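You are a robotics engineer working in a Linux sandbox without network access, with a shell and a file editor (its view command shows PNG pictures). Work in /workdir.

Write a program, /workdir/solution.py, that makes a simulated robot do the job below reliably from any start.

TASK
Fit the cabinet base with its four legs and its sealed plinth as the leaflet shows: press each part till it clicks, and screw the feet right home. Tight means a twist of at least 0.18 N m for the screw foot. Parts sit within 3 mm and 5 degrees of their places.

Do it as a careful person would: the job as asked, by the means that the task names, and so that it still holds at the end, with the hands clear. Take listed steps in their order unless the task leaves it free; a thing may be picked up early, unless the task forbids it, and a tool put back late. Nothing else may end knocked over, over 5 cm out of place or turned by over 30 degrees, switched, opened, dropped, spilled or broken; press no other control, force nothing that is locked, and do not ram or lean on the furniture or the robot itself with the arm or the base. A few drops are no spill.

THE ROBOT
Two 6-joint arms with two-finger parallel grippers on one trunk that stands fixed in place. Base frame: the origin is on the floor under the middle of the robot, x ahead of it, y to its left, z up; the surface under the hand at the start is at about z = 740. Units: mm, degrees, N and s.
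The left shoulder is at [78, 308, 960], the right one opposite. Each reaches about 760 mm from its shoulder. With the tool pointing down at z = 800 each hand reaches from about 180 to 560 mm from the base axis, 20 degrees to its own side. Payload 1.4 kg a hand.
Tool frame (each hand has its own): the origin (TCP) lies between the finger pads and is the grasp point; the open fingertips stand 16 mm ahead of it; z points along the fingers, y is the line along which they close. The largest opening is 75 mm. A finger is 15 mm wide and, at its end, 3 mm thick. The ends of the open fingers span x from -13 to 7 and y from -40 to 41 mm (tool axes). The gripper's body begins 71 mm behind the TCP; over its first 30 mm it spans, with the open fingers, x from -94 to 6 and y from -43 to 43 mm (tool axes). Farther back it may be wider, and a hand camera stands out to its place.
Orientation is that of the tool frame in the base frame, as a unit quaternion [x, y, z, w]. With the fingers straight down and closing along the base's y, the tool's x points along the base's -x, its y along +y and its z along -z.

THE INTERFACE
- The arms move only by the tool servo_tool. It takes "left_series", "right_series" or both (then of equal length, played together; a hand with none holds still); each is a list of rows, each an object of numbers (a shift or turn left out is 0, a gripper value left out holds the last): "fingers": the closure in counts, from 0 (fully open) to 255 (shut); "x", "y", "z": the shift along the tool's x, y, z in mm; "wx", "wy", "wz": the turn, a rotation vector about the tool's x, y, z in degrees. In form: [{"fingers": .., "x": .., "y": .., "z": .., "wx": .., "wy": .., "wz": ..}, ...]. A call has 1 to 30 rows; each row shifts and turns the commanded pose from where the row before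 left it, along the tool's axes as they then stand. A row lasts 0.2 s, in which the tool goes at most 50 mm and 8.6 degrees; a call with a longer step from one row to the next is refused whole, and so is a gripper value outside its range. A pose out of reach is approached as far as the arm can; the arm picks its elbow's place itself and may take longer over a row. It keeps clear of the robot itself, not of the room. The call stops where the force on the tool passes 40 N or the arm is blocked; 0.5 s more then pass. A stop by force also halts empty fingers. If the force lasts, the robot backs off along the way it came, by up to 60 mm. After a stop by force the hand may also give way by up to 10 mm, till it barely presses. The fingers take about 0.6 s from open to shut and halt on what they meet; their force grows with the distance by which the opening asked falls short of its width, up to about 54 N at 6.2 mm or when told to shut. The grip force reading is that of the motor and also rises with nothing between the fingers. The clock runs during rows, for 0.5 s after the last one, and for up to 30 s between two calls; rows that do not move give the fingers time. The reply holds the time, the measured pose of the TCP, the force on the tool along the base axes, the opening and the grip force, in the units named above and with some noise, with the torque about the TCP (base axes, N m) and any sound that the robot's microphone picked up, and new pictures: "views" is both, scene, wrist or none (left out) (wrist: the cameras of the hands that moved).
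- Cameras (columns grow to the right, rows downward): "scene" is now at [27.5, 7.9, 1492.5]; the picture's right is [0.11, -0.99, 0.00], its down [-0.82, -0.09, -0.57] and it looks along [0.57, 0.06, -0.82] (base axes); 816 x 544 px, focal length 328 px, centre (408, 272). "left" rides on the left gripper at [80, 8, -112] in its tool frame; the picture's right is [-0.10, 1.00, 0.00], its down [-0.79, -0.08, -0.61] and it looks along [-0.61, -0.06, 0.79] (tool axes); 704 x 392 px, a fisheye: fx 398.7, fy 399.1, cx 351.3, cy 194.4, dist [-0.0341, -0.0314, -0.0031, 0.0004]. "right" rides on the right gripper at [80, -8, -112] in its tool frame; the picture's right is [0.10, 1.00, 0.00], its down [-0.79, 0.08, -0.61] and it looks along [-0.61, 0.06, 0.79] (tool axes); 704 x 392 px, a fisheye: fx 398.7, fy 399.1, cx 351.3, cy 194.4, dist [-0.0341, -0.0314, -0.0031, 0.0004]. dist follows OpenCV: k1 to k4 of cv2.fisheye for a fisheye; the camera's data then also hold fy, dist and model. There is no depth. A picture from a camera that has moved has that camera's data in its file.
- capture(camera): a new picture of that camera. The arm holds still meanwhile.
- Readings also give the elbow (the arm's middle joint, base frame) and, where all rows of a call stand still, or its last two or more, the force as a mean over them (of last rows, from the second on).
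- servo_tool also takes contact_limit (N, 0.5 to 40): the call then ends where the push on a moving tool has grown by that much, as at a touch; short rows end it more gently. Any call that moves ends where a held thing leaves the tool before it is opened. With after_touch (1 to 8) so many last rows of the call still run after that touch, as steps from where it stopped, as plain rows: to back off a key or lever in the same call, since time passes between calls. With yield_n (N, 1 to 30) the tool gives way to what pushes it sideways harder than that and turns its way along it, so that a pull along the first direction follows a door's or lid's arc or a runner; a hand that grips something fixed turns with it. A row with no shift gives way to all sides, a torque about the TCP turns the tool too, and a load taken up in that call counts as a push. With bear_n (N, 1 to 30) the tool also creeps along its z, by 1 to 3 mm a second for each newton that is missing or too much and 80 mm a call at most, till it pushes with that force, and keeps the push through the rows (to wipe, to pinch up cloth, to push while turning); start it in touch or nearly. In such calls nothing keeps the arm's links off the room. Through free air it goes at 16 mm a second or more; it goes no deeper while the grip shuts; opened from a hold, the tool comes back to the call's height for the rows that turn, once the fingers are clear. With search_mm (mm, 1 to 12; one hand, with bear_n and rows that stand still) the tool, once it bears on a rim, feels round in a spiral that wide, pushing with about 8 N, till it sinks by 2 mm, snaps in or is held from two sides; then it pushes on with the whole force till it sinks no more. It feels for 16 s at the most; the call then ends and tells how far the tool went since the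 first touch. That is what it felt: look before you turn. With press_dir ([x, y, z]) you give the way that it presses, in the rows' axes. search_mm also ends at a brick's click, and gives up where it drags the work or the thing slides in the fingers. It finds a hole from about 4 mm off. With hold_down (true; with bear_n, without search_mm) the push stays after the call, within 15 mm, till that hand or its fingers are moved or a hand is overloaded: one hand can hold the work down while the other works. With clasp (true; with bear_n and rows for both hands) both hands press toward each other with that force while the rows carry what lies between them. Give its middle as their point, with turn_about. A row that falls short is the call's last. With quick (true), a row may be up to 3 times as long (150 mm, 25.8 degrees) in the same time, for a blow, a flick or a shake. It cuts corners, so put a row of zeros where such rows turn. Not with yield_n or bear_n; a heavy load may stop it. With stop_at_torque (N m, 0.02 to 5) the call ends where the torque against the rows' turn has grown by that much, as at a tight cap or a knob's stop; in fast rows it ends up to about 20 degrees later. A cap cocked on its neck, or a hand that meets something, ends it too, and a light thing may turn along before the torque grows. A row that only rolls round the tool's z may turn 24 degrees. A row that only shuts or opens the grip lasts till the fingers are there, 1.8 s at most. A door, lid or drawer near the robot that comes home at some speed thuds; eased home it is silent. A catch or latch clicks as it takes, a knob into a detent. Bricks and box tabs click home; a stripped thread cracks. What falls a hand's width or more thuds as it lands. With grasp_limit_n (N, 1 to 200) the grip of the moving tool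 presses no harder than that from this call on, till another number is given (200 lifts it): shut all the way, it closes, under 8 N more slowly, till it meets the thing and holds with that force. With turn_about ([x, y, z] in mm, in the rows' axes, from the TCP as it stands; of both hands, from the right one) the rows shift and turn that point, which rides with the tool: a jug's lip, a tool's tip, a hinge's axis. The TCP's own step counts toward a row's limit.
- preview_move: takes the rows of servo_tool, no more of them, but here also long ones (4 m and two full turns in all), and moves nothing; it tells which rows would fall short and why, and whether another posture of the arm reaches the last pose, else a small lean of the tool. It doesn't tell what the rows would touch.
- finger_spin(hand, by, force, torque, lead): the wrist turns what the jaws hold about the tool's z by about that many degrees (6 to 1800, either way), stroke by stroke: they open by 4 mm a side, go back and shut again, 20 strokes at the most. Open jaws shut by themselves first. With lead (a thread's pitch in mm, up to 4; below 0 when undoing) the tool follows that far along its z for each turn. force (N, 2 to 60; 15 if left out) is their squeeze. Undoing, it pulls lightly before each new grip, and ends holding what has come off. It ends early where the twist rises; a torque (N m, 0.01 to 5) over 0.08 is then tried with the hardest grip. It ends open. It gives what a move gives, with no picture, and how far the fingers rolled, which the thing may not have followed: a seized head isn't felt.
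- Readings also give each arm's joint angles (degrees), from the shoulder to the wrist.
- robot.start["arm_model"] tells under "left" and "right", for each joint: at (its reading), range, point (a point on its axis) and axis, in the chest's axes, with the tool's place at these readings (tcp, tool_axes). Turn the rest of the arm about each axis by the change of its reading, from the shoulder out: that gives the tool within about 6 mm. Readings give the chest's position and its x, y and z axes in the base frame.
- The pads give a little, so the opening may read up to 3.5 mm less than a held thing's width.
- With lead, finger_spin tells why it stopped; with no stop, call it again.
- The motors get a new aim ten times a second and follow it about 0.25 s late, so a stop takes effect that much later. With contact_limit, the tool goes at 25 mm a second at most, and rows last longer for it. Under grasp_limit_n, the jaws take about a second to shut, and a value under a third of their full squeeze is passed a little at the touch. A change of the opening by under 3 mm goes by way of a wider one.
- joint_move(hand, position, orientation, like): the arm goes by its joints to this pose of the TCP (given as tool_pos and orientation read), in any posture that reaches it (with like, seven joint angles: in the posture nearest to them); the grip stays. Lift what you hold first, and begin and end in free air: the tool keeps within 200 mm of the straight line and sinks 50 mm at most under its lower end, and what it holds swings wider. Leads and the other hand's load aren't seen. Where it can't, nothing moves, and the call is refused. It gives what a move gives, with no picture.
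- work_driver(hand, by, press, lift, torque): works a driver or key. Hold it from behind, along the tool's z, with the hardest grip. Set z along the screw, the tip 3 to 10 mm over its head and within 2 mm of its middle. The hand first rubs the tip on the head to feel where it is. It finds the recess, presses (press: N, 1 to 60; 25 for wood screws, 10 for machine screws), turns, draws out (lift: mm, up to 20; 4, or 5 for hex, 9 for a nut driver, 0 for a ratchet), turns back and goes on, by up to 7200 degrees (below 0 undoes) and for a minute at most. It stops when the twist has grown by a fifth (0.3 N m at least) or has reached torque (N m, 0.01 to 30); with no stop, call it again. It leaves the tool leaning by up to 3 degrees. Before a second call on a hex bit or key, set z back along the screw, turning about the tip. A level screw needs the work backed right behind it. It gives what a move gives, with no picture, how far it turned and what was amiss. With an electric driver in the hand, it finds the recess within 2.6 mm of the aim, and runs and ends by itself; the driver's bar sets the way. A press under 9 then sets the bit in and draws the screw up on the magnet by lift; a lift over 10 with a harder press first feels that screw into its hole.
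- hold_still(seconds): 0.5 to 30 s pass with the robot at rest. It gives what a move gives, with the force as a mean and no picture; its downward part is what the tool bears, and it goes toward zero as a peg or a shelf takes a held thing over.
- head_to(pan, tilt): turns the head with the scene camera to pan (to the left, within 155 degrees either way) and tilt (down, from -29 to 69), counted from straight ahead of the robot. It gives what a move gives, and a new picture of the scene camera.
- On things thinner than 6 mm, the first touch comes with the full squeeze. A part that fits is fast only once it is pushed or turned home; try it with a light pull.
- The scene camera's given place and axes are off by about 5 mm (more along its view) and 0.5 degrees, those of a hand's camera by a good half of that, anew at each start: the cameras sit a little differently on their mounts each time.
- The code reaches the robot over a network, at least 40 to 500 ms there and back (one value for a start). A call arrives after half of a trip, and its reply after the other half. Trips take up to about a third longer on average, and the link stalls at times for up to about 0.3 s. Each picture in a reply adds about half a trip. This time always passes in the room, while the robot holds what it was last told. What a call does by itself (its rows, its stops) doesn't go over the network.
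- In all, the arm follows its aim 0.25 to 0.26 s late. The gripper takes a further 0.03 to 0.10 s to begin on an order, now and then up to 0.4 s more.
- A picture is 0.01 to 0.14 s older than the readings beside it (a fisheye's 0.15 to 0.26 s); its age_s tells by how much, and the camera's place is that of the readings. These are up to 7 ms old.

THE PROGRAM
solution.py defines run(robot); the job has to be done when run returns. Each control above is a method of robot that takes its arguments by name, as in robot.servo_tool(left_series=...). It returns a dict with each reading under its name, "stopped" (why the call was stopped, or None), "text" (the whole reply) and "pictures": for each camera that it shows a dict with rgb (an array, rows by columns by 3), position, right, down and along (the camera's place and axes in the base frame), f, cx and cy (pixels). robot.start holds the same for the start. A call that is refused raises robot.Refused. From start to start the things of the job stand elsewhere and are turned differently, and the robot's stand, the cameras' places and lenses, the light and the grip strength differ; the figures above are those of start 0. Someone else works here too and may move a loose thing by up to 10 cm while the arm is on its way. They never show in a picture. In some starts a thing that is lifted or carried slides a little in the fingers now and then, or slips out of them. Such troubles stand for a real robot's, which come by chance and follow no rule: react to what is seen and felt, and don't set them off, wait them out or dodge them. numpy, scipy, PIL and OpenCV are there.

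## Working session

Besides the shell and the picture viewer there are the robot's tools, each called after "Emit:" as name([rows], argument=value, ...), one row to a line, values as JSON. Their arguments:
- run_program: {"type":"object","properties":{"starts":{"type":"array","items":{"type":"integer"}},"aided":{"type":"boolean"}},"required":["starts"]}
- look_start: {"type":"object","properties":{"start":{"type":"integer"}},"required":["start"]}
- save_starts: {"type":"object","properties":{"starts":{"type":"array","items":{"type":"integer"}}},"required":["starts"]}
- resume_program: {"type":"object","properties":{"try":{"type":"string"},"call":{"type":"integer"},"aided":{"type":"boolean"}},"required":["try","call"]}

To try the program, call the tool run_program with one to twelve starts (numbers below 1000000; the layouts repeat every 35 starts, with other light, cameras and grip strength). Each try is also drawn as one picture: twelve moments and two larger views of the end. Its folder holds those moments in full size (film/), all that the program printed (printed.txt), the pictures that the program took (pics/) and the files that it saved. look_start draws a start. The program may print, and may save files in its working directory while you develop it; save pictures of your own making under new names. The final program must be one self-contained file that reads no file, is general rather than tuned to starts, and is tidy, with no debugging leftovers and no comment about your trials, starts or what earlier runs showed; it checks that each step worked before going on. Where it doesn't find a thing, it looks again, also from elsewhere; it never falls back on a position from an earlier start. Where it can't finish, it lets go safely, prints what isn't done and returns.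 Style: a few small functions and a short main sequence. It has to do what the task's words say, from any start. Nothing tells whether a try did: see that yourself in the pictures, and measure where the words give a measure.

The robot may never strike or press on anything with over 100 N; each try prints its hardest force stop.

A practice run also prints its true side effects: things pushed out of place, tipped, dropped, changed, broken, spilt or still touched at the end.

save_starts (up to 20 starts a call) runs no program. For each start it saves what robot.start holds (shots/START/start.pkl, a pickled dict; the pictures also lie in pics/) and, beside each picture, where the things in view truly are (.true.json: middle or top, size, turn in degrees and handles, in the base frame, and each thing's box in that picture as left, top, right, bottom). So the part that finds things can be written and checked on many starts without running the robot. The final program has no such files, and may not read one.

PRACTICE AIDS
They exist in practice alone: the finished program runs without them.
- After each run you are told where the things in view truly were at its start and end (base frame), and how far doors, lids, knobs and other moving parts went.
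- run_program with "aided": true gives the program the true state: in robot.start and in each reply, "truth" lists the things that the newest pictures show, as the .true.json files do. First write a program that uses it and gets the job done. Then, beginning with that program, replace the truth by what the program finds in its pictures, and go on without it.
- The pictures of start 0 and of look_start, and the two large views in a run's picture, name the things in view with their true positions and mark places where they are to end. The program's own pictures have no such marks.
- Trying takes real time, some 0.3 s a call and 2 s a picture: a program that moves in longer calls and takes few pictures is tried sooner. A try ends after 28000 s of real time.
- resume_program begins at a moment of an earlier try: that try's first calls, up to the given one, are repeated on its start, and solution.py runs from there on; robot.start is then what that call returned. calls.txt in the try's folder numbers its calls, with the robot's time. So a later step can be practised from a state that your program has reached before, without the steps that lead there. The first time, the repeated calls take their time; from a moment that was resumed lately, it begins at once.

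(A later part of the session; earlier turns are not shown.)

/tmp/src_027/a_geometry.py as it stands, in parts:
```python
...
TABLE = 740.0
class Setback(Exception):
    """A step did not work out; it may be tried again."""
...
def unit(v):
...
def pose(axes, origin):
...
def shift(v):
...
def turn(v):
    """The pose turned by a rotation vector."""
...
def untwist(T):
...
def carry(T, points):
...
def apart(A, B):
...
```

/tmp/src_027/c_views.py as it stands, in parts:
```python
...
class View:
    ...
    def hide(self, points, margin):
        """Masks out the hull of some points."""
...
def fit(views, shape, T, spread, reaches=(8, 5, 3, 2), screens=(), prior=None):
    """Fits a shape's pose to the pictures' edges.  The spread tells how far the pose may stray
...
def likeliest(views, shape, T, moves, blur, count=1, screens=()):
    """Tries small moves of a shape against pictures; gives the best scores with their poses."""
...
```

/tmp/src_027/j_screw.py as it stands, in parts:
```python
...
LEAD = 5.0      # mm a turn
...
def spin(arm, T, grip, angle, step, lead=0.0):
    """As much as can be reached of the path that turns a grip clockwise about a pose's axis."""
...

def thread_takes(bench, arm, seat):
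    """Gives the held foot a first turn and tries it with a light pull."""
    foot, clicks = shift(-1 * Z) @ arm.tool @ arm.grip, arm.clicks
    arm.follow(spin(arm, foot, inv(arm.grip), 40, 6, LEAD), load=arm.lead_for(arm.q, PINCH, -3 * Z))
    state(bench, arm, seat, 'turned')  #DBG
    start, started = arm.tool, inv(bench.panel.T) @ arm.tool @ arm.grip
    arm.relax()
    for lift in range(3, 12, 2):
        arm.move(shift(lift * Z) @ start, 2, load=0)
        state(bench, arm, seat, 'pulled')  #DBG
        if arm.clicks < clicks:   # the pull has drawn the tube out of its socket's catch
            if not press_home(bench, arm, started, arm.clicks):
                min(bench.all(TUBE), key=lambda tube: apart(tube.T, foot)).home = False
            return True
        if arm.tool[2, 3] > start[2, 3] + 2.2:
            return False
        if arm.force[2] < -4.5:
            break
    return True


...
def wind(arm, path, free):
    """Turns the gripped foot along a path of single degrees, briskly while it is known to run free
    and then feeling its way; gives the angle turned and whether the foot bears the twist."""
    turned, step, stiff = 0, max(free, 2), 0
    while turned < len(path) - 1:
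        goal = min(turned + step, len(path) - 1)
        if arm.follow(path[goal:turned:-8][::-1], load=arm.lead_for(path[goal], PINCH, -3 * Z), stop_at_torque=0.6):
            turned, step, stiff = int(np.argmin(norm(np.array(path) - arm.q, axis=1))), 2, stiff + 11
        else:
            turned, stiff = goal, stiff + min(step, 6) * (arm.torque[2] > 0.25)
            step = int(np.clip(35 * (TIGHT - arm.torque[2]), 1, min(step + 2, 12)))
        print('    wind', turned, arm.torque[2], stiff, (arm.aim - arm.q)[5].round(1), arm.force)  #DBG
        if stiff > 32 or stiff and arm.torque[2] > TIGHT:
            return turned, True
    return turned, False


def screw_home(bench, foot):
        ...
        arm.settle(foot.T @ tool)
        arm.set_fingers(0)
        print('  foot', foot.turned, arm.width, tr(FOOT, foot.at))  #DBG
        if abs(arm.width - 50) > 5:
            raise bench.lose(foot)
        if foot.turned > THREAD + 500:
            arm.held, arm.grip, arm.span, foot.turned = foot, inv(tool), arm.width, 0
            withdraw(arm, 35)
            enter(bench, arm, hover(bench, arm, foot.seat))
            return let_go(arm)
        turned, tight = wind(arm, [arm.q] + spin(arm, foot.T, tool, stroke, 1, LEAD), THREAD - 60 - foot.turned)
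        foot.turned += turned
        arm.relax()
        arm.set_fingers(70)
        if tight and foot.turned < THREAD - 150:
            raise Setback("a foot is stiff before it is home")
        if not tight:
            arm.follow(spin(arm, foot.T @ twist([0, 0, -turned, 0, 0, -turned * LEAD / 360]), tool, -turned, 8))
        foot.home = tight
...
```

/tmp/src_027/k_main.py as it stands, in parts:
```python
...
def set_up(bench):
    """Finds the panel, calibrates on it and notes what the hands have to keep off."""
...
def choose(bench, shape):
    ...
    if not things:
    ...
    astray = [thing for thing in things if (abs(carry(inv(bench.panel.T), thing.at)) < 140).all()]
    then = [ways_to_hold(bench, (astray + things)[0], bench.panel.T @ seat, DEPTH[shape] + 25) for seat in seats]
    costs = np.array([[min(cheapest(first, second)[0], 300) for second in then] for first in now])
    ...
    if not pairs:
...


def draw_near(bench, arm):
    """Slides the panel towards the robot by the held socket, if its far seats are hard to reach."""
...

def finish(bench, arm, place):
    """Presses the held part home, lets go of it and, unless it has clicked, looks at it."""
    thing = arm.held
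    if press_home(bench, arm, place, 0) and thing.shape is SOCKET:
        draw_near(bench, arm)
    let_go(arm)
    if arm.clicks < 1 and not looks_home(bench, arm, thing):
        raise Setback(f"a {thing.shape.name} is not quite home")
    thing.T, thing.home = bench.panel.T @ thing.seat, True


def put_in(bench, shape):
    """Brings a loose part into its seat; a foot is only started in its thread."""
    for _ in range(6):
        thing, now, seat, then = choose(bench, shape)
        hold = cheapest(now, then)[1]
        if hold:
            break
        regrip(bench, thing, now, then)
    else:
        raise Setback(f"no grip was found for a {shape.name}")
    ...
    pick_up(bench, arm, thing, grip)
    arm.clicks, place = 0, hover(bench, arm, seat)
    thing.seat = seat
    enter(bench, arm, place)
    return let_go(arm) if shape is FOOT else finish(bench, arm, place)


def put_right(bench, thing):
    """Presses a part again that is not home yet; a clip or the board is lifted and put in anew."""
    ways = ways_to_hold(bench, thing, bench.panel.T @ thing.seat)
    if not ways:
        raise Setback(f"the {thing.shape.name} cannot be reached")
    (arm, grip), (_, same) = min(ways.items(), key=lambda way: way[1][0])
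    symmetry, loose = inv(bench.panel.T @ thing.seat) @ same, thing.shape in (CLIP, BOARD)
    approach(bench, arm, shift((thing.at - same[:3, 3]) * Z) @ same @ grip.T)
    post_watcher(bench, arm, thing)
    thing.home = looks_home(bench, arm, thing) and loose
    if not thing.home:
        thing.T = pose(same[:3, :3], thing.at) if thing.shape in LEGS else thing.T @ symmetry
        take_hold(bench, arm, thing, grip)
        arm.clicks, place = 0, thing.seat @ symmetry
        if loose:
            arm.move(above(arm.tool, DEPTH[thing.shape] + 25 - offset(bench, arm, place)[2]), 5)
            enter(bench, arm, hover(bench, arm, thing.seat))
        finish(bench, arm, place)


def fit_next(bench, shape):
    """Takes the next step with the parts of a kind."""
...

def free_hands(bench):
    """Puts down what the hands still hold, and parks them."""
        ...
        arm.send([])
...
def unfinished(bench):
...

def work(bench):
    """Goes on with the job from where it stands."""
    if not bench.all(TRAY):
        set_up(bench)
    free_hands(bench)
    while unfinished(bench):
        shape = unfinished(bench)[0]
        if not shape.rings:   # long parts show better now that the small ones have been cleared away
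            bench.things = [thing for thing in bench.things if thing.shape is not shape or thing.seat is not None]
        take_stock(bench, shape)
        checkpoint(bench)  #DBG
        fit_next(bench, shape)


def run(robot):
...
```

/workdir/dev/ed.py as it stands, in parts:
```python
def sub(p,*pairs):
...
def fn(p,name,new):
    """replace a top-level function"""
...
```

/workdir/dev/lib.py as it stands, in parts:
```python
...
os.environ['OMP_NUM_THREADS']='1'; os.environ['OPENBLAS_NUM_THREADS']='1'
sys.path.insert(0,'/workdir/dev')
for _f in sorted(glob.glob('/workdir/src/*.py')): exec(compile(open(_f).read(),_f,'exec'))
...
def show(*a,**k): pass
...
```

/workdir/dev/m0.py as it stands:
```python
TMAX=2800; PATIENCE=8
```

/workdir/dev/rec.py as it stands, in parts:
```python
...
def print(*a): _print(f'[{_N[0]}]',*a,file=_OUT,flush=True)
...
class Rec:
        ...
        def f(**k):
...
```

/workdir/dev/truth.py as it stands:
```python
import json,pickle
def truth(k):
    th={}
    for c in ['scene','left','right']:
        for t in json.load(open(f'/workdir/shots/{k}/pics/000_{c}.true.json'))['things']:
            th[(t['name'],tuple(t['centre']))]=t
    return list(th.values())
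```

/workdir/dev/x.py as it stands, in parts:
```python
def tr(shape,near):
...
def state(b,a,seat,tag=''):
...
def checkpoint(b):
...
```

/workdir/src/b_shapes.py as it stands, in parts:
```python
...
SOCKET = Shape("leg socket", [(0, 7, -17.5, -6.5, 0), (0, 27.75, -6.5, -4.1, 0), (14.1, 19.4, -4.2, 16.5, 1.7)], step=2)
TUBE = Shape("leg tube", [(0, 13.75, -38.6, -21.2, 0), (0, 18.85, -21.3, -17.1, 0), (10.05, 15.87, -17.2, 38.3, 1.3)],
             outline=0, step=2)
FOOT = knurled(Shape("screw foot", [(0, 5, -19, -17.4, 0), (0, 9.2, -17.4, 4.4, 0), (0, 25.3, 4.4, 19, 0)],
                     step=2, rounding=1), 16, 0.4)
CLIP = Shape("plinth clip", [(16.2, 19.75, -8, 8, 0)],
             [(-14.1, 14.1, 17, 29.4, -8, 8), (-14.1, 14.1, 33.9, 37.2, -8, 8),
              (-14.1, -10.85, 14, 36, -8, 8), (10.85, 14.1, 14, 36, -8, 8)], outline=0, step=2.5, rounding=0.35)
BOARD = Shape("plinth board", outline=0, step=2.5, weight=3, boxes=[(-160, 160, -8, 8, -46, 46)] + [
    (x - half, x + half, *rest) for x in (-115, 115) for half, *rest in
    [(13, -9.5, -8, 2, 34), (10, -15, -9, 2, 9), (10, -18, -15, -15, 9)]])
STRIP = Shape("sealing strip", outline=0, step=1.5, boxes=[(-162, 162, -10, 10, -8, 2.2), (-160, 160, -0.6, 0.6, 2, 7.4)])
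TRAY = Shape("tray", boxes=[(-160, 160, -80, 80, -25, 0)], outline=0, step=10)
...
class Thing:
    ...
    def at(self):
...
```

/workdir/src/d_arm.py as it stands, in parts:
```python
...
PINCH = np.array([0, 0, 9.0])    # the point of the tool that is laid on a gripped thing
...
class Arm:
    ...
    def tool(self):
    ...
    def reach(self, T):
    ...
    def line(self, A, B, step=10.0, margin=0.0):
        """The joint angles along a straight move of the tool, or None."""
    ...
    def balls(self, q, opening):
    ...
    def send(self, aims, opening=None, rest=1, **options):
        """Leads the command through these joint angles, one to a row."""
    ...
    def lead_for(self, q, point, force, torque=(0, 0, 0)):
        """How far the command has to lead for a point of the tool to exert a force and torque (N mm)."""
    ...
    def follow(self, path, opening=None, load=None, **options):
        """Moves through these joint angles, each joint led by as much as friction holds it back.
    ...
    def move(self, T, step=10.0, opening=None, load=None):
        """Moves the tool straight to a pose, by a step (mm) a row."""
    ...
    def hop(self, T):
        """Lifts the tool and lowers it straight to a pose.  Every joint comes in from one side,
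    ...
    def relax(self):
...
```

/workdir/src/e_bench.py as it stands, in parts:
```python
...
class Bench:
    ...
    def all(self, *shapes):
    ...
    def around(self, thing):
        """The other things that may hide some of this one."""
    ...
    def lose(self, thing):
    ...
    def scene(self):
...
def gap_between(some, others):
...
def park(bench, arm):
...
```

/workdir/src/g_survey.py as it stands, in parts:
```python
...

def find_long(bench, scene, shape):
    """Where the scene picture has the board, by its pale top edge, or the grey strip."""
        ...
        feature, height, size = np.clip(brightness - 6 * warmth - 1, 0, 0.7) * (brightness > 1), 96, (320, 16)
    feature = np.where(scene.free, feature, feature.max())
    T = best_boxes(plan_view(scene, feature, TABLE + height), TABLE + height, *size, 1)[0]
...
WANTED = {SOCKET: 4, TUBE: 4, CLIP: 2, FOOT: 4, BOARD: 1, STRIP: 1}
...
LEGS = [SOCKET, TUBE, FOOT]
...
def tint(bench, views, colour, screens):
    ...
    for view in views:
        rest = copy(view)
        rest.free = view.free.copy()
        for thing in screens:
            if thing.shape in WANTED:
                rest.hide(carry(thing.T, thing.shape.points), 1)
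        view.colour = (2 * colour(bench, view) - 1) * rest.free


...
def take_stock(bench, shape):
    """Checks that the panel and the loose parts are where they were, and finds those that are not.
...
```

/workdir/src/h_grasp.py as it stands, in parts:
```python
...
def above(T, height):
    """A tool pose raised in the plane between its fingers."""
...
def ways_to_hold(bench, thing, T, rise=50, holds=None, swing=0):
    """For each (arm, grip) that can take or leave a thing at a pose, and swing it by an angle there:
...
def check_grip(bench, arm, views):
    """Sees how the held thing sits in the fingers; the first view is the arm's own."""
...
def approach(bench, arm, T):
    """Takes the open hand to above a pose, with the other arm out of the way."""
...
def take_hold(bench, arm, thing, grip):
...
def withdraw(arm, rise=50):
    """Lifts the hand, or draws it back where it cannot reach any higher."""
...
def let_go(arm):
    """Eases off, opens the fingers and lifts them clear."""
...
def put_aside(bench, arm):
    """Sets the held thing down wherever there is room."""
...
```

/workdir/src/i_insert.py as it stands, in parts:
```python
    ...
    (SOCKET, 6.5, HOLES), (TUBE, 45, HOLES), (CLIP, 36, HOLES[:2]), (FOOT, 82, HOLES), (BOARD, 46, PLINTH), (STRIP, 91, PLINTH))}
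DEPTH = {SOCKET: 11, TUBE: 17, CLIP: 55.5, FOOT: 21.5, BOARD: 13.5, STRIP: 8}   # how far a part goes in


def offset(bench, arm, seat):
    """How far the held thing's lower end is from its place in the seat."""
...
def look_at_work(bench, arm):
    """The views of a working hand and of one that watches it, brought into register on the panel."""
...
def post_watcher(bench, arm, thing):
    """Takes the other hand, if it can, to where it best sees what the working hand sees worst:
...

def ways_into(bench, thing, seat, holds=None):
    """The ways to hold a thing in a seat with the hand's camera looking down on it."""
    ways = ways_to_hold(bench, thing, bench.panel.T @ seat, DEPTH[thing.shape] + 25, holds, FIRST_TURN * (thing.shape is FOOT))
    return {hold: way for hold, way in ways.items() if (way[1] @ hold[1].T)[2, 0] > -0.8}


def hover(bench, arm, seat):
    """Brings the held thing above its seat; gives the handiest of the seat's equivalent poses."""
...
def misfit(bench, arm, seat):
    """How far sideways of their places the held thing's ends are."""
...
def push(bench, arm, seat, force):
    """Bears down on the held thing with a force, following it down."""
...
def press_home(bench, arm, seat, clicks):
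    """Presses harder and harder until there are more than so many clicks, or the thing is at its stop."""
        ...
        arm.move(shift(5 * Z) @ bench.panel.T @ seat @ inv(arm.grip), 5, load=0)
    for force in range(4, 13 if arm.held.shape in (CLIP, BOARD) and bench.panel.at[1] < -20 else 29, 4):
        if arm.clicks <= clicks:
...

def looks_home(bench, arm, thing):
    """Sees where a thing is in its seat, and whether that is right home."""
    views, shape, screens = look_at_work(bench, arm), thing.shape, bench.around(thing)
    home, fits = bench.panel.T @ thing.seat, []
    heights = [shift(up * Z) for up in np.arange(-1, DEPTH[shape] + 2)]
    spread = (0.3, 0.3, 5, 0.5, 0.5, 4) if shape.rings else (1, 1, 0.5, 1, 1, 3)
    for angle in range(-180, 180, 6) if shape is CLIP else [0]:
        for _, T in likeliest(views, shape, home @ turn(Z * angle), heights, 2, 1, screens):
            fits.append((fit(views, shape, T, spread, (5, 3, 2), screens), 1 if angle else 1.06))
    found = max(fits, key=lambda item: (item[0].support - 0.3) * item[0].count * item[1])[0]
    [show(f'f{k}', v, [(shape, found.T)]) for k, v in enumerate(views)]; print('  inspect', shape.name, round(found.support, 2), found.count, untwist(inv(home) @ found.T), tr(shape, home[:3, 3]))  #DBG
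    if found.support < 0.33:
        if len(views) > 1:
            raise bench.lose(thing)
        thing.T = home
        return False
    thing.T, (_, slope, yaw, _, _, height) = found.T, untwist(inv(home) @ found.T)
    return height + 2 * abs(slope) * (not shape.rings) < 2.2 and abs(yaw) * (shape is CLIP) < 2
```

```bash
cd /workdir && cat > /tmp/e2.py <<'EOF'
import sys; sys.path.insert(0,'/workdir/dev')
from ed import *
sub('i',('''STRIP: 8}   # how far a part goes in
''','''STRIP: 8}   # how far a part goes in
FIRST_TURN = 40   # how far a foot is turned to start its thread
'''))
fn('i','ways_into','''def ways_into(bench, thing, seat, holds=None):
    """The ways to hold a thing in a seat; the hand's camera has to look down on a tube to see its socket."""
    shape = thing.shape
    ways = ways_to_hold(bench, thing, bench.panel.T @ seat, DEPTH[shape] + 25, holds, FIRST_TURN * (shape is FOOT))
    return {hold: way for hold, way in ways.items() if shape is not TUBE or (way[1] @ hold[1].T)[2, 0] > -0.8}
''')
fn('i','enter','''def poise(bench, arm, place):
    """Brings the held thing by sight to a pose in the panel's frame."""
    for _ in range(5):
        arm.hop(bench.panel.T @ place @ inv(arm.grip))
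        if misfit(bench, arm, place) < 1.2:
            check_grip(bench, arm, look_at_work(bench, arm))
        state(bench, arm, place, 'poised')  #DBG
        if misfit(bench, arm, place) < 0.9:
            return


def enter(bench, arm, seat):
    """Dips the held thing into the seat's mouth, trying round about it until it slips in."""
    shape, depth, clicks = arm.held.shape, DEPTH[arm.held.shape], arm.clicks
    for k in range(12):
        poised = shift((depth + 4) * Z + carry(turn(Z * 137.5 * k), np.sqrt(max(k - 1, 0)) * X)) @ seat
        poise(bench, arm, poised)
        arm.move(shift(-(9 + offset(bench, arm, poised)[2]) * Z) @ arm.tool, 1.5, load=0)
        state(bench, arm, seat, f'dip {k}')  #DBG
        arm.send([arm.aim + arm.lead_for(arm.q, carry(arm.grip, shape.bottom * Z), -3 * Z)])
        state(bench, arm, seat, f'bear {k}')  #DBG
        *aside, height = offset(bench, arm, seat)
        sunk = height < depth - 4 and norm(aside) < (4 if shape.rings else 7)
        if thread_takes(bench, arm) if shape is FOOT else arm.clicks > clicks or sunk:
            return
        arm.relax()
        if k == 0 and not bench.other(arm).watching:
            post_watcher(bench, arm, arm.held)
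    raise Setback(f"the {shape.name} does not go in")
''')
sub('i',("13 if arm.held.shape in (CLIP, BOARD) and bench.panel.at[1] < -20 else 29","13 if arm.held.shape in (CLIP, BOARD) else 29"))
fn('i','looks_home','''def looks_home(bench, arm, thing):
    """Sees where a thing is in its seat, and whether that is right home."""
    views, shape, screens = look_at_work(bench, arm), thing.shape, bench.around(thing)
    home, fits = bench.panel.T @ thing.seat, []
    moves = [shift(up * Z + along * home[:3, 0]) for up in np.arange(-1, DEPTH[shape] + 2)
             for along in ([0] if shape.rings or len(views) == 1 else range(-4, 5, 2))]
    spread = (0.3, 0.3, 5, 0.5, 0.5, 4) if shape.rings else (1, 1, 0.5, len(views), len(views), 3)
    for angle in range(-180, 180, 6) if shape is CLIP else [0]:
        for _, T in likeliest(views, shape, home @ turn(Z * angle), moves, 2, 1, screens):
            fits.append((fit(views, shape, T, spread, (5, 3, 2), screens), 1 if angle else 1.06))
    found = max(fits, key=lambda item: (item[0].support - 0.3) * item[0].count * item[1])[0]
    [show(f'f{k}', v, [(shape, found.T)]) for k, v in enumerate(views)]; print('  inspect', shape.name, round(found.support, 2), found.count, untwist(inv(home) @ found.T), tr(shape, home[:3, 3]))  #DBG
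    if found.support < 0.33:
        if len(views) > 1 and thing.clicks < 1:
            raise bench.lose(thing)
        thing.T = home
        return thing.clicks > 0
    thing.T, (_, slope, yaw, along, across, height) = found.T, untwist(inv(home) @ found.T)
    if shape.rings:
        return height < 2.2 and abs(yaw) * (shape is CLIP) < 2
    down = thing.clicks > 0 if shape is STRIP else height + 2 * abs(slope) < 3.5 and abs(across) < 4
    return down and (abs(along) < 2 or len(views) == 1)
''')
sub('j',("stiff + 11","stiff + 27"))
fn('j','thread_takes','''def resists_pull(bench, arm):
    """Tries the held foot with a light pull."""
    start, foot, clicks = arm.tool, arm.tool @ arm.grip, arm.clicks
    arm.relax()
    for lift in range(3, 12, 2):
        arm.follow(arm.line(arm.tool, shift(lift * Z) @ start, 2) or [], load=0)
        state(bench, arm, arm.held.seat, 'pulled')  #DBG
        if arm.clicks < clicks:   # the pull has drawn the tube out of its socket's catch
            tube = min(bench.all(TUBE), key=lambda tube: apart(tube.T, foot))
            tube.home = tube.clicks = press_home(bench, arm, inv(bench.panel.T) @ foot, arm.clicks)
            return True
        if arm.tool[2, 3] > start[2, 3] + 2.2:
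            return False
        if arm.force[2] < -4.5:
            break
    return True


def thread_takes(bench, arm):
    """Gives the held foot a first turn; tells whether its thread has taken."""
    foot = shift(-1 * Z) @ arm.tool @ arm.grip
    arm.follow(spin(arm, foot, inv(arm.grip), FIRST_TURN, 6, LEAD), load=arm.lead_for(arm.q, PINCH, -3 * Z))
    state(bench, arm, arm.held.seat, 'turned')  #DBG
    return resists_pull(bench, arm)
''')
open('/workdir/src/jj_plinth.py','w').write('''# ---------------------------------------------------------------- the board and its strip

# The way of the strip's lower corner as it is hooked on: how far it lies past the board's end,
# beside the board and above its top; then how far the strip slopes and rolls towards that corner.
HOOKING = [(10, 8, 6, 5, 6), (10, 8, -7, 5, 6), (10, -10, -7, 5, 6), (10, -1, -10, 2, 0)]


def ease_along(bench, arm, place, down=0):
    """Slides the held part lengthwise until it is abreast of a place, with as little force as that takes."""
    along, tip = bench.panel.T[:3, 0], carry(arm.grip, arm.held.shape.bottom * Z)
    step = -(offset(bench, arm, place) @ along) * along
    goal = arm.reach(shift(step) @ arm.tool)
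    for force in np.arange(0, 6, 0.4):
        arm.follow([goal], load=arm.lead_for(goal, arm.grip[:3, 3], force * unit(step) - down * Z))
        state(bench, arm, place, f'ease {force:.1f}')  #DBG
        if offset(bench, arm, place) @ unit(step) > -0.4:
            return


def centre(bench, arm, seat):
    """Brings the board, by itself or by its strip, to the middle of the play that the clips leave it."""
    for _ in range(4):
        arm.relax()
        check_grip(bench, arm, look_at_work(bench, arm))
        state(bench, arm, seat, 'centre')  #DBG
        if abs(offset(bench, arm, seat) @ bench.panel.T[:3, 0]) < 0.9:
            return
        ease_along(bench, arm, seat)


def hooking(bench, arm, seat, end, side):
    """The tool's poses for hooking the held strip on by one of its corners, if there is room for them."""
    corner, other = np.array([160 * end, 0, STRIP.bottom]), bench.other(arm)
    poses = [bench.panel.T @ seat @ shift(corner + (along * end, across * side, DEPTH[STRIP] + up))
             @ turn(Y * slope * end) @ turn(-X * roll * side) @ shift(-corner) @ inv(arm.grip)
             for along, across, up, slope, roll in HOOKING]
    for q in map(arm.joints_for, poses):
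        if q is None or gap_between(arm.balls(q, arm.width), other.balls(other.q, other.width)) < 8:
            return []
    return poses


def hook_on(bench, arm, seat):
    """Lowers a corner of the held strip beside the board and draws it against the board's face and then
    against its end, so that the board itself lines the strip up; presses until it clicks."""
    near = 1 if inv(arm.grip)[0, 3] > 0 else -1
    for end, side in [(near, 1), (near, -1), (-near, 1), (-near, -1)] * 2:
        poses = hooking(bench, arm, seat, end, side)
        print('  hook', end, side, bool(poses), inv(arm.grip)[:3, 3])  #DBG
        if not poses:
            continue
        arm.hop(poses[0])
        for T in poses[1:]:
            arm.move(T, 2, load=0)
            state(bench, arm, seat, 'hooking')  #DBG
        for past in (0.5, 2, 3.5, 5, 7):
            place = seat @ shift(-past * end * X)
            ease_along(bench, arm, place, 2)
            push(bench, arm, place, 8 + past)
            if arm.clicks > 0:
                return
        arm.relax()
        arm.move(shift(20 * Z) @ arm.tool, 4)
        check_grip(bench, arm, look_at_work(bench, arm))
    raise Setback("the sealing strip does not snap on")


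''')
sub('/workdir/src/jj_plinth.py',("    along, tip = bench.panel.T[:3, 0], carry(arm.grip, arm.held.shape.bottom * Z)\n","    along = bench.panel.T[:3, 0]\n"))
sub('k',("then = [ways_to_hold(bench, (astray + things)[0], bench.panel.T @ seat, DEPTH[shape] + 25) for seat in seats]",
         "then = [ways_into(bench, (astray + things)[0], seat) for seat in seats]"))
fn('k','finish','''def finish(bench, arm, place):
    """Presses the held part home, lets go of it and looks at it, unless a click has told all."""
    thing = arm.held
    if press_home(bench, arm, place, 0) and thing.shape is SOCKET:
        draw_near(bench, arm)
    if not thing.shape.rings:
        centre(bench, arm, place)
    let_go(arm)
    if not (thing.clicks > 0 and thing.shape.rings or looks_home(bench, arm, thing)):
        raise Setback(f"a {thing.shape.name} is not quite home")
    thing.T, thing.home = bench.panel.T @ thing.seat, True


def insert(bench, arm, seat):
    """Puts the held part into a seat; a foot is only started in its thread."""
    thing, place = arm.held, hover(bench, arm, seat)
    thing.seat = seat
    (hook_on if thing.shape is STRIP else enter)(bench, arm, place)
    return let_go(arm) if thing.shape is FOOT else finish(bench, arm, place)
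''')
sub('k',('''    """Brings a loose part into its seat; a foot is only started in its thread."""''','''    """Picks a loose part up so that it can go into its seat, and puts it in."""'''),
('''    arm.clicks, place = 0, hover(bench, arm, seat)
    thing.seat = seat
    enter(bench, arm, place)
    return let_go(arm) if shape is FOOT else finish(bench, arm, place)
''','''    insert(bench, arm, seat)
'''))
fn('k','put_right','''def put_right(bench, thing):
    """Presses a part again that is not home yet; a loose part of the plinth is lifted and put in anew."""
    ways = ways_to_hold(bench, thing, bench.panel.T @ thing.seat)
    if not ways:
        raise Setback(f"the {thing.shape.name} cannot be reached")
    (arm, grip), (_, same) = min(ways.items(), key=lambda way: way[1][0])
    symmetry = inv(bench.panel.T @ thing.seat) @ same
    approach(bench, arm, shift((thing.at - same[:3, 3]) * Z) @ same @ grip.T)
    post_watcher(bench, arm, thing)
    thing.home = looks_home(bench, arm, thing) and thing.shape not in LEGS
    if thing.home:
        return
    thing.T = pose(same[:3, :3], thing.at) if thing.shape in LEGS else thing.T @ symmetry
    take_hold(bench, arm, thing, grip)
    if thing.shape in LEGS or thing.clicks > 0:
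        return finish(bench, arm, thing.seat @ symmetry)
    arm.move(above(arm.tool, DEPTH[thing.shape] + 25 - offset(bench, arm, thing.seat @ symmetry)[2]), 5)
    insert(bench, arm, thing.seat)
''')
fn('k','free_hands','''def holds_loose(bench, arm):
    """Whether a hand still holds its part, and that part is not fast in its seat."""
    if arm.held is None or abs(arm.width - arm.span) > 5:
        return False
    return arm.held.seat is None or not (resists_pull(bench, arm) if arm.held.shape is FOOT else arm.clicks > 0)


def free_hands(bench):
    """Puts down what the hands still hold, and parks them."""
    for arm in sorted(bench.arms, key=lambda arm: arm.held is not None):
        thing = arm.held
        arm.send([])
        if holds_loose(bench, arm):
            arm.relax()
            withdraw(arm, 50 + 25 * (thing.shape is CLIP))
            put_aside(bench, arm)
        elif thing or arm.tool[2, 3] < TABLE + 140:
            let_go(arm)
            if thing and thing.seat is None:
                bench.lose(thing)
        park(bench, arm)
''')
fn('k','work','''def work(bench):
    """Goes on with the job from where it stands."""
    if not bench.all(TRAY):
        set_up(bench)
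    free_hands(bench)
    while unfinished(bench):
        shape = unfinished(bench)[0]
        take_stock(bench, shape)
        checkpoint(bench)  #DBG
        fit_next(bench, shape)
        for thing in bench.all(*unfinished(bench)[:1]):   # a long part is looked for anew when its turn comes
            if thing.shape is not shape and not thing.shape.rings and thing.seat is None:
                bench.things.remove(thing)
''')
sub('/workdir/src/j_screw.py',('''            enter(bench, arm, hover(bench, arm, foot.seat))
            return let_go(arm)
''','''            return insert(bench, arm, foot.seat)
'''))
sub('g',('''def find_long(bench, scene, shape):''','''def unexplained(view, things):
    """A mask of the pixels that show none of the parts among these things."""
    rest = copy(view)
    rest.free = np.ones_like(view.free)
    for thing in things:
        if thing.shape in WANTED:
            rest.hide(carry(thing.T, thing.shape.points), 1)
    return rest.free


def find_long(bench, scene, shape):'''),
("feature = np.where(scene.free, feature, feature.max())","feature = np.where(scene.free, feature * unexplained(scene, [thing for thing in bench.things if thing.home]), feature.max())"),
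('''        rest = copy(view)
        rest.free = view.free.copy()
        for thing in screens:
            if thing.shape in WANTED:
                rest.hide(carry(thing.T, thing.shape.points), 1)
        view.colour = (2 * colour(bench, view) - 1) * rest.free
''','''        view.colour = (2 * colour(bench, view) - 1) * view.free * unexplained(view, screens)
'''))
EOF
ls src; python3 - <<'EOF'
import os
print([f for f in os.listdir('/workdir/src') if f.startswith('j')])
EOF
python3 /tmp/e2.py && mv src/k_main.py src/l_main.py && mv src/jj_plinth.py src/k_plinth.py && dev/mk.sh dev/m0.py && cat dev/x.py dev/rec.py && cat dev/scn.py && cat dev/lib.py
```

```text
a_geometry.py
b_shapes.py
c_views.py
d_arm.py
e_bench.py
f_calibrate.py
g_survey.py
h_grasp.py
i_insert.py
j_screw.py
k_main.py
['j_screw.py']
def tr(shape,near):
    return [(t['centre'],t['yaw'],t['tilt']) for t in TRUTH['t'] or [] if t['name']=={'sealing strip':'plinth seal'}.get(shape.name,shape.name) and norm(np.array(t['centre'])-near)<50],[(t['centre'][:2],t['yaw']) for t in TRUTH['t'] or [] if 'panel' in t['name']]
def state(b,a,seat,tag=''):
    goal=b.panel.T@seat; P=inv(goal)@a.tool@a.grip; o=offset(b,a,seat); print('   ',tag,o,'rot',untwist(P)[:3],'F',a.force,tr(a.held.shape,goal[:3,3])[0] if tag in('poised','pulled') else '')
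def checkpoint(b):
    b.arms[0].send([]); dump(b); print('== t',_LOG[-1][2]['t'],'cpu',round(time.process_time()),'home',sum(t.home for t in b.things))
    if _LOG[-1][2]['t']>TMAX or sum(t.home for t in b.things)>=NMAX: raise KeyError('stop')
def resume(robot,b): return restore(robot,STATE) if 'STATE' in globals() else b
TMAX=2600; NMAX=99
_run=run
@harness
def run(robot):
    if 'STATE' in globals(): restore(robot,STATE)
    _run(robot)
# ---- development harness
import pickle, sys, time, traceback
np.set_printoptions(precision=1,suppress=True,linewidth=200)
_LOG=[]; _VIEWS=[]; _OUT=open('log.txt','w'); _print=print
def print(*a): _print(f'[{_N[0]}]',*a,file=_OUT,flush=True)
_N=[0]; TRUTH={}
class Rec:
    def __init__(s,r): s._r=r; s.start=r.start; s.Refused=r.Refused; TRUTH['t']=r.start.get('truth')
    def __getattr__(s,n):
        def f(**k):
            r=getattr(s._r,n)(**k); _N[0]+=1
            if r.get('truth'): TRUTH['t']=r['truth']
            _LOG.append((n,k,{a:b for a,b in r.items() if a!='pictures'}))
            ex=[l for l in r['text'].split('\n') if not l.startswith(('t:','left_','right_','chest','head','taken','stops so far','left joints','right joints'))]
            if ex or r['stopped']: print('   >>',ex,r['stopped'])
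            return r
        return f
_look=Arm.look
def _l(s,*a,**k):
    v=_look(s,*a,**k); _VIEWS.append(dict(n=_N[0],side=s.side,T=v.T,q=v.q,tool=v.tool,w=s.width,truth=TRUTH['t'])); v.n=_N[0]; return v
Arm.look=_l
def show(name,view,items,size=420,gamma=.6,pad=1.3,screens=()):
    px=[view.project(seen_edges(view,s,T,screens if k else ())[:,:3]) for k,(s,T) in enumerate(items)]
    a=np.vstack([p for p,(s,T) in zip(px,items) if s is not PANEL or len(items)==1])
    if not len(a): a=np.array([[0,0],[700,390.]])
    c=(a.min(0)+a.max(0))/2; r=max(10,(a.max(0)-a.min(0)).max()/2*pad); k=size/2/r*(-1 if view.lens is not None else 1)
    M=np.array([[k,0,size/2-k*c[0]],[0,k,size/2-k*c[1]]])
    im=(view.rgb[...,::-1]/255)**gamma*255; im[view.free<.5,0]+=25
    im=np.ascontiguousarray(np.clip(cv2.warpAffine(np.float32(im),M,(size,size),flags=cv2.INTER_CUBIC),0,255).astype(np.uint8))
    for p,col in zip(px,[(0,0,255),(0,255,0),(255,255,0),(0,255,255)]*9):
        for u in p@M[:,:2].T+M[:,2]: cv2.circle(im,tuple(int(x*8) for x in u),7,col,-1,cv2.LINE_AA,3)
    cv2.imwrite(f'd{_N[0]:04d}_{name}.jpg',im)
def dump(bench,name='state'):
    pickle.dump(dict(n=_N[0],things=[(t.shape.name,t.T,(t.seat,t.home)) for t in bench.things],scene_error=bench.scene_error,extra=dict(table=bench.table,bare=bench.bare),
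        arms=[{**{k:getattr(a,k) for k in('errors','mount','aim','lean','play','grip')},'held':bench.things.index(a.held) if a.held in bench.things else None} for a in bench.arms]),open(f'{name}{_N[0]:04d}.pkl','wb'))
def restore(robot,S):
    from numpy import array
    robot.start.setdefault('arm_model',S['arm_model']); robot.start['pictures']={h:dict(rgb=np.zeros((9,9,3)),f=1,cx=0,cy=0,position=[0,0,0],along=[0,0,1.],down=[0,1.,0]) for h in('left','right')}
    b=Bench(robot); sh={s.name:s for s in globals().values() if isinstance(s,Shape)}
    b.things=[mkthing(sh[n],T,f) for n,T,f in S['things']]; b.panel=[t for t in b.things if t.shape is PANEL][0]; b.scene_error=S['scene_error']; b.__dict__.update(S.get('extra',{}))
    for a,d in zip(b.arms,S['arms']):
        a.__dict__.update(d); a.held=None if d['held'] is None else b.things[d['held']]
    _N[0]=S['n']; return b
def harness(main):
    def run(robot):
        t0=time.time(); c0=time.process_time()
        try: main(Rec(robot))
        except Exception: print(traceback.format_exc()); _print('EXC',traceback.format_exc()[-300:])
        print('real',time.time()-t0,'cpu',time.process_time()-c0,'pics',len(_VIEWS))
        pickle.dump((_LOG,_VIEWS),open('log.pkl','wb'))
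    return run
def true_things(truth):
    sh={s.name:s for s in (SOCKET,TUBE,FOOT,CLIP,BOARD)}; out=[]
    for t in truth:
        if t['name'] in sh:
            T=shift(t['centre'])@turn(Z*t['yaw'])@shift({'plinth clip':-8.5*Y,'plinth board':5*Y}.get(t['name'],0*Y)); out.append(Thing(sh[t['name']],T))
    return out
def mkthing(s,T,f):
    if not isinstance(f,tuple): f=(np.eye(4) if s is PANEL else None,False)
    return Thing(s,T,f[0] if f[0] is None or s is PANEL else min(SEATS[s],key=lambda x:apart(x,f[0])),f[1])
from lib import *
def scenes(R):
    """(call no, view file, reply) of scene captures"""
    L,V=pickle.load(open(R+'/log.pkl','rb'))
    fs=sorted([f for f in glob.glob(R+'/pics/*scene.png') if not os.path.basename(f).startswith('000')],key=lambda f:int(os.path.basename(f).split('_')[0]))
    cs=[(i+1,r) for i,(n,k,r) in enumerate(L) if n=='capture' and k['camera']=='scene']
    out=[]; last=None
    for (n,r),f in zip(cs,fs[-len(cs):]):
        q=next(x[2] for x in L[n-1::-1] if 'left_joint angles' in x[2])
        out.append((n,f,r,q))
    return out
def sceneview(b,f,q):
    v=loadpic(f); v.T=v.T@b.scene_error
    for a in b.arms: a.read(q); a.hide_in(v)
    v.hide(STAND.points,4); return v
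def parked(b): return all(abs(a.q-READY-[75*a.outward,0,0,0,0,0]).max()<5 for a in b.arms)
def benchat(R,n):
    fs=sorted(glob.glob(R+'/state*.pkl')); f=[f for f in fs if int(f[-8:-4])>=n] or fs[-1:]
    return loadbench(f[0])
def truepanel(tr):
    p=[t for t in tr if 'panel' in t['name']][0]; P=shift(p['centre'])@turn(Z*p['yaw'])
    pts=np.array([t['centre'] for t in tr if t['name']=='leg tube' and t['centre'][2]==803],float)
    H=np.array([min(HOLES,key=lambda h:norm((carry(P,h)-x)[:2])) for x in pts]+[[0,0,0.]]); pts=np.vstack([pts,p['centre']])
    a=(H-H.mean(0))@[1,1j,0]; c=(pts-pts.mean(0))@[1,1j,0]; T=turn(Z*np.degrees(np.angle((c*a.conj()).sum())))
    return shift((pts.mean(0)-carry(T,H.mean(0)))*[1,1,0]+758*Z)@T
import glob,sys,pickle,json,os
os.environ['OMP_NUM_THREADS']='1'; os.environ['OPENBLAS_NUM_THREADS']='1'
sys.path.insert(0,'/workdir/dev')
for _f in sorted(glob.glob('/workdir/src/*.py')): exec(compile(open(_f).read(),_f,'exec'))
from mont import montage
np.set_printoptions(precision=2,suppress=True,linewidth=200)
def loadpic(f):
    d=json.load(open(f[:-4]+'.json')); d['rgb']=cv2.imread(f)[...,::-1]; return View(d)
def draw(view,items,size=300,gamma=.6,pad=1.25,flip=True,screens=()):
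    px=[view.project(seen_edges(view,s,T,screens)[:,:3]) for s,T in items]
    a=np.vstack(px)
    if not len(a): a=np.array([[0,0],[700,390.]])
    c=(a.min(0)+a.max(0))/2; r=max(10,(a.max(0)-a.min(0)).max()/2*pad); k=size/2/r*(-1 if flip and view.lens is not None else 1)
    M=np.array([[k,0,size/2-k*c[0]],[0,k,size/2-k*c[1]]])
    im=(view.rgb[...,::-1]/255)**gamma*255; im[view.free<.5,0]+=40
    im=np.ascontiguousarray(np.clip(cv2.warpAffine(np.float32(im),M,(size,size),flags=cv2.INTER_CUBIC),0,255).astype(np.uint8))
    for p,col in zip(px,[(0,0,255),(0,255,0),(255,255,0),(0,255,255)]*9):
        for u in p@M[:,:2].T+M[:,2]: cv2.circle(im,tuple(int(x*8) for x in u),7,col,-1,cv2.LINE_AA,3)
    return im
class FakeRobot:
    def __init__(s,k): s.start=pickle.load(open(f'/workdir/shots/{k}/start.pkl','rb'))
def runviews(R):
    L,V=pickle.load(open(R+'/log.pkl','rb'))
    fs=sorted([f for f in glob.glob(R+'/pics/*.png') if 'scene' not in f and not os.path.basename(f).startswith('000')],key=lambda f:int(os.path.basename(f).split('_')[0]))
    fs=fs[-len(V):]
    for f,v in zip(fs,V): v['f']=f
    return L,V
def getview(v,arm=None):
    w=loadpic(v['f']); w.q=v['q']; w.n=v['n']
    if arm: arm.register(w,v['w'])
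    return w
def replay(R,side):
    """yield (call no, aim, q, reply) by integrating rows"""
    k=int(R.split('start')[1].split('_')[0]); L,V=pickle.load(open(R+'/log.pkl','rb')); a=Arm(FakeRobot(k),side); T=a.frames(a.q)[-1]
    for i,(n,kk,r) in enumerate(L):
        if n=='servo_tool' and side+'_series' in kk:
            for row in kk[side+'_series']: T=T@twist([row.get(c,0) for c in ('wx','wy','wz','x','y','z')])
            a.read(r); yield i+1,a.joints_for(T),a.q.copy(),r,a
def loadbench(statefile):
    S=pickle.load(open(statefile,'rb')); k=int(statefile.split('start')[1].split('/')[0].split('_')[0]); b=Bench(FakeRobot(k%35)); sh={s.name:s for s in globals().values() if isinstance(s,Shape)}
    b.things=[mkthing(sh[n],T,f) for n,T,f in S['things']]; b.panel=[t for t in b.things if t.shape is PANEL][0]; b.scene_error=S['scene_error']; b.__dict__.update(S.get('extra',{}))
    for a,d in zip(b.arms,S['arms']):
        a.__dict__.update(d); a.held=None if d['held'] is None else b.things[d['held']]
    return b
def viewsof(R,b):
    L,V=runviews(R); D={v['n']:v for v in V}
    return (lambda n: getview(D[n],b.arms[D[n]['side']=='right'])),D
def show(*a,**k): pass
def mkthing(s,T,f):
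    if not isinstance(f,tuple): f=(np.eye(4) if s is PANEL else None,False)
    return Thing(s,T,f[0] if f[0] is None or s is PANEL else min(SEATS[s],key=lambda x:apart(x,f[0])),f[1])
```

```bash
cd /workdir && python3 - <<'EOF'
import sys; sys.path.insert(0,'/workdir/dev')
from ed import *
sub('j',('''            tube = min(bench.all(TUBE), key=lambda tube: apart(tube.T, foot))
            tube.home = tube.clicks = press_home(bench, arm, inv(bench.panel.T) @ foot, arm.clicks)
''','''            if not press_home(bench, arm, inv(bench.panel.T) @ foot, arm.clicks):
                tube = min(bench.all(TUBE), key=lambda tube: apart(tube.T, foot))
                tube.home, tube.clicks = False, 0
'''))
EOF
cat dev/t41.py; echo ------; cat dev/t56.py; echo ------; cat dev/dry.py; echo -----; cat dev/t62.py
```

```text
from ds import *
ims=[];N=[]
for k in map(int,sys.argv[1:]):
    b,v,C,V=load(k); TT=[t for t in truth(k) if t['name'] in SH]; t0=time.time(); out=[]
    off=b.panel.at-[t['centre'] for t in truth(k) if 'panel' in t['name']][0]-9*Z
    b.things=[t for t in b.things if t.shape not in (BOARD,STRIP)]; pool=[V]
    lib.look_over=lambda b,a,p: pool.pop() if pool else []
    def pr(*a):
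        if a[0]=='part': a[2]>.35 and out.append(f'{a[1].split()[1][0]}{a[2]}'+(f'/{a[4]}' if a[4]>6 else '')+'x'*(not a[5]))
        else: out.append(f'{a[1][-5:]}{a[2]}{a[3][2:].round()}')
    lib.print=pr; lib.overview=lambda b:v; survey(b); bad=[]
    for t in b.things:
        if t.shape in WANTED and t.shape is not STRIP:
            tt=min(TT,key=lambda x:norm(x['centre']+off-t.at)); d=t.at-tt['centre']-off; tt['got']=1
            if not(tt['name']==t.shape.name and norm(d)<12 and abs(tilt(t.T)-tt['tilt'])<5 and (t.shape not in(CLIP,) or abs(wrapped(heading(t.T[:3,0])-tt['yaw']))<4)): bad.append((t.shape.name,d.round(),round(tilt(t.T)),tt['tilt'],tt['yaw']))
        if t.shape in (STRIP,BOARD):
            for e in ends_of(t):
                for w in views_of(V,e,[],1): ims.append(draw(w,[(t.shape,t.T)],260,pad=1.1)); N.append(str(k))
    print(k,round(time.time()-t0),*out,'BAD',bad,'MISSED',[(t['name'],t['centre'],t['tilt']) for t in TT if 'got' not in t])
    pickle.dump([(t.shape.name,t.T) for t in b.things],open(f'/tmp/things{k}.pkl','wb'))
if ims: montage(ims,6,f'/tmp/m{sys.argv[1]}.png',N)
------
from ds import *
for k in map(int,sys.argv[1:]):
    b,v,C,V=load(k); TT=[t for t in truth(k) if 'board' in t['name']]; out=[]
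    b.things=[t for t in b.things if t.shape not in (BOARD,STRIP)]
    lib.print=lambda *a: out.extend(a)
    t=Thing(BOARD,find_long(b,v,BOARD)); b.things.append(t); refine_long(b,v,V,t); B=b.things.pop()
    print(k,*out,TT[0]['yaw'],[round(hooks_shown([v],B.T@w,b.things),2) for w in SPINS[::12]])
------
from ds import *
import traceback
sh={s.name:s for s in list(globals().values()) if isinstance(s,Shape)}
k=int(sys.argv[1]); b,sc,C,V=load(k); b.things=[mkthing(sh[n],T,False) for n,T in pickle.load(open(f'/tmp/things{k}.pkl','rb'))]; b.panel=b.all(PANEL)[0]
for t in b.all(*COLOURS): t.T=resting(b,t).T
class R(FakeRobot):
    class Refused(Exception): pass
    n=0; rows=0
    def servo_tool(s,**kk):
        side='left' if 'left_series' in kk else 'right'; m=s.m[side]; a=b.arms[side=='right']; T=m.frames(m.q)[-1]; s.n+=1; s.rows+=len(kk[side+'_series'])
        for row in kk[side+'_series']:
            T=T@twist([row.get(c,0) for c in ('wx','wy','wz','x','y','z')])
            if 'fingers' in row: m.width=max(75*(1-row['fingers']/255),s.w if row['fingers']==255 else 0)
        q=m.joints_for(T); m.q=a.aim.copy() if q is None else q; j=np.zeros(7); q=m.q-a.lean; j[JOINTS]=q*m.signs+UPRIGHT
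        st=[f.name for f in traceback.extract_stack()]
        return {side+'_joint angles':j,side+'_tool_pos':m.frames(q)[-1,:3,3],side+'_grip_width':m.width,side+'_force':[0,0,0],side+'_torque':[0,0,.9*('wind' in st and CHANCE.random()<.3 and any(t.turned>1250 and not t.home for t in b.things))],'text':'snap'*('push' in st and a.held.shape not in(CLIP,BOARD)),'stopped':'x' if CHANCE.random()<.006 else None}
r=R(k); r.m={s:Arm(r,s) for s in('left','right')}; b.robot=r
for a in b.arms: r.m[a.side].errors[1]=-SAG; a.robot=r; a.q=r.m[a.side].q.copy(); a.aim=a.q.copy()
def look(a): v=copy(V[1]); v.free=np.ones_like(v.free); v.q=a.q; return a.register(v,a.width)
Arm.look=look; lib.fit=lambda v,s,T,*a,**k: Fit(T,.8,99,np.eye(6)); lib.likeliest=lambda v,s,T,*a,**k:[(-abs(untwist(inv(b.panel.T)@T)[2]),T)]
th=lib.take_hold
def take(b,a,t,g):
    r.w=g.width
    try: th(b,a,t,g)
    except Setback: print(a.width,untwist(inv(t.T@g.T)@a.tool),a.aim-a.q,r.m[a.side].q-a.aim); raise
lib.take_hold=take; ALL=list(b.things)
def stock(b,s): b.things=list(ALL)
lib.take_stock=stock; lib.tr=lib.state=lib.checkpoint=lambda *a:0; lib.resume=lambda r,x:b; lib.PATIENCE=int(sys.argv[2]); lib.traceback=traceback
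tt=lib.thread_takes; lib.thread_takes=lambda *a: tt(*a) or True
lib.print=lambda *a: str(a[0]).startswith((' ','pick','choose','plan')) or print(*a)
of=lib.offset; lib.offset=lambda *a: of(*a)*[.1,.1,1]; lib.best_fit=lambda f: list(f)[-1]
run(r); print(r.n,'calls',r.rows*.2+r.n*.8,'s')
-----
from scn import *
for k in [25,28,21,31,23,27,30,34,19,3,1]:
    R=f'/workdir/runs/027_start{k}'; c=0
    for n,f,r,q in scenes(R):
        tr=r['truth']; B=[t for t in tr if t['name']=='plinth board']; S=[t for t in tr if t['name']=='plinth seal']
        if not B or B[0]['centre'][2]!=804 or n<700: continue
        P=truepanel(tr); tb=carry(inv(P),np.array(B[0]['centre'],float))-[0,88.3,46]
        if abs(tb[1])>10: continue
        b=benchat(R,n); v=sceneview(b,f,q)
        if not parked(b): continue
        c+=1
        if c>3: break
        res=[]
        for shapes in ((),(FOOT,),(FOOT,SOCKET)):
            th=[t for t in b.things if t.shape not in (TRAY,LEAFLET,STRIP)]
            E=np.vstack([seen_edges(v,p.shape,b.panel.T@p.seat,set(th)-{p}) for p in [b.panel]+b.all(*shapes)])
            sh=Shape('l',boxes=PANEL.boxes,step=99,marks=moved_edges(E,inv(b.panel.T)))
            T0=find_panel(v); T0=b.panel.T if T0 is None else level(T0,758)
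            pf=fit([v],sh,T0,(0.3,0.3,0.5,3,3,2),(4,3,2,2),prior=level(T0,758))
            home=pf.T@SEATS[BOARD][0]; scr=b.all(FOOT,TUBE,CLIP)
            g=likeliest([v],BOARD,home,[home@shift(x*X)@inv(home) for x in range(-30,31)],1,1,scr)[0][1]
            bf=fit([v],BOARD,g,(1,0.2,0.3,5,1,0.5),(3,2,2),scr)
            res.append(f'{pf.support:.2f} g{untwist(inv(home)@g)[3]:4.0f} {bf.support:.2f} {untwist(inv(home)@bf.T)[3:5].round(1)}')
        print(k,n,'true',tb[:2].round(1),'|',' | '.join(res))
```

```bash
cd /workdir/dev && cat ds.py; ls /tmp/things*.pkl | wc -l; (timeout 500 python3 t56.py $(ls /tmp/things*.pkl | sed 's/[^0-9]//g' | sort -n | head -12) 2>&1 | cut -c1-200) & (timeout 500 python3 dry.py 5 20 2>&1 | cut -c1-200 | tail -30); wait
```

```text
from lib import *
import lib,time
from truth import truth
KS=[3,4,10,12,19,22,24,28,29,30,31,34]
SH={s.name:s for s in (SOCKET,TUBE,FOOT,CLIP,BOARD,STRIP)}; SH['plinth seal']=STRIP
def load(k,run='024'):
    R=f'/workdir/runs/{run}_start{k}'; b=loadbench(sorted(glob.glob(R+'/state*.pkl'))[0])
    f=sorted(glob.glob(R+'/pics/*scene.png'))[2]
    def sc_():
        v=loadpic(f); v.T=v.T@b.scene_error; [a.hide_in(v) for a in b.arms]; v.hide(STAND.points,4); return v
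    for a in b.arms: a.q=READY+[75*a.outward,0,0,0,0,0]
    b.scene=sc_; p=lib.park; lib.park=lambda *a:0; sc=overview(b); lib.park=p
    get,D=viewsof(R,b); V=[get(n) for n in sorted(D)]
    for v in V: v.side=D[v.n]['side']
    return b,sc,V[:20],V[20:]
12
Traceback (most recent call last):
  File "/workdir/dev/dry.py", line 4, in <module>
    k=int(sys.argv[1]); b,sc,C,V=load(k); b.things=[mkthing(sh[n],T,False) for n,T in pickle.load(open(f'/tmp/things{k}.pkl','rb'))]; b.panel=b.all(PANEL)[0]
                                 ~~~~^^^
  File "/workdir/dev/ds.py", line 7, in load
    R=f'/workdir/runs/{run}_start{k}'; b=loadbench(sorted(glob.glob(R+'/state*.pkl'))[0])
                                                   ~~~~~~~~~~~~~~~~~~~~~~~~~~~~~~~~~~^^^
IndexError: list index out of range
3 hooks [np.float64(-0.31), np.float64(3.38)] long plinth board 0.65 [   0.56   -0.34 -178.41  382.38 -461.38  792.46] -178.0 [np.float64(1.49), np.float64(0.0)]
4 hooks [np.float64(0.0), np.float64(-2.22)] long plinth board 0.7 [  -0.36   -0.03   10.91  401.51 -641.88  785.29] 11.0 [np.float64(0.0), np.float64(-1.84)]
10 hooks [np.float64(-0.93), np.float64(2.01)] long plinth board 0.74 [   0.16   -0.2  -179.75  355.56 -461.53  791.88] -180.0 [np.float64(1.52), np.float64(0.0)]
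12 hooks [np.float64(0.0), np.float64(3.06)] long plinth board 0.67 [  -0.9     0.54  163.08  372.18 -446.81  792.25] 163.0 [np.float64(0.85), np.float64(0.0)]
19 hooks [np.float64(-1.43), np.float64(1.09)] long plinth board 0.75 [   0.03    0.17  159.76  449.92 -462.83  792.38] 160.0 [np.float64(0.78), np.float64(0.0)]
22 hooks [np.float64(0.0), np.float64(1.69)] long plinth board 0.7 [  -0.26    0.32  169.07  423.44 -506.32  789.88] 168.0 [np.float64(1.26), np.float64(0.0)]
24 hooks [np.float64(-0.69), np.float64(3.3)] long plinth board 0.67 [   0.02    0.39  170.9   314.94 -479.96  790.3 ] 171.0 [np.float64(1.4), np.float64(0.0)]
28 hooks [np.float64(-0.61), np.float64(1.15)] long plinth board 0.78 [   0.16    0.35  175.38  460.69 -411.19  792.08] 175.0 [np.float64(1.16), np.float64(0.0)]
29 hooks [np.float64(1.21), np.float64(-1.65)] long plinth board 0.73 [  -0.05    0.09  -12.66  505.83 -514.06  783.7 ] -13.0 [np.float64(0.0), np.float64(-1.11)]
30 hooks [np.float64(-0.01), np.float64(3.77)] long plinth board 0.63 [  -0.01   -0.51 -179.93  439.97 -663.76  790.17] 180.0 [np.float64(1.83), np.float64(0.0)]
31 hooks [np.float64(0.0), np.float64(-3.95)] long plinth board 0.7 [  -0.29    0.18   -3.66  429.15 -487.71  786.22] -4.0 [np.float64(0.0), np.float64(-1.42)]
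34 hooks [np.float64(-1.2), np.float64(2.82)] long plinth board 0.71 [  -0.3     0.64  178.25  359.52 -554.29  790.73] 178.0 [np.float64(1.63), np.float64(0.0)]
```

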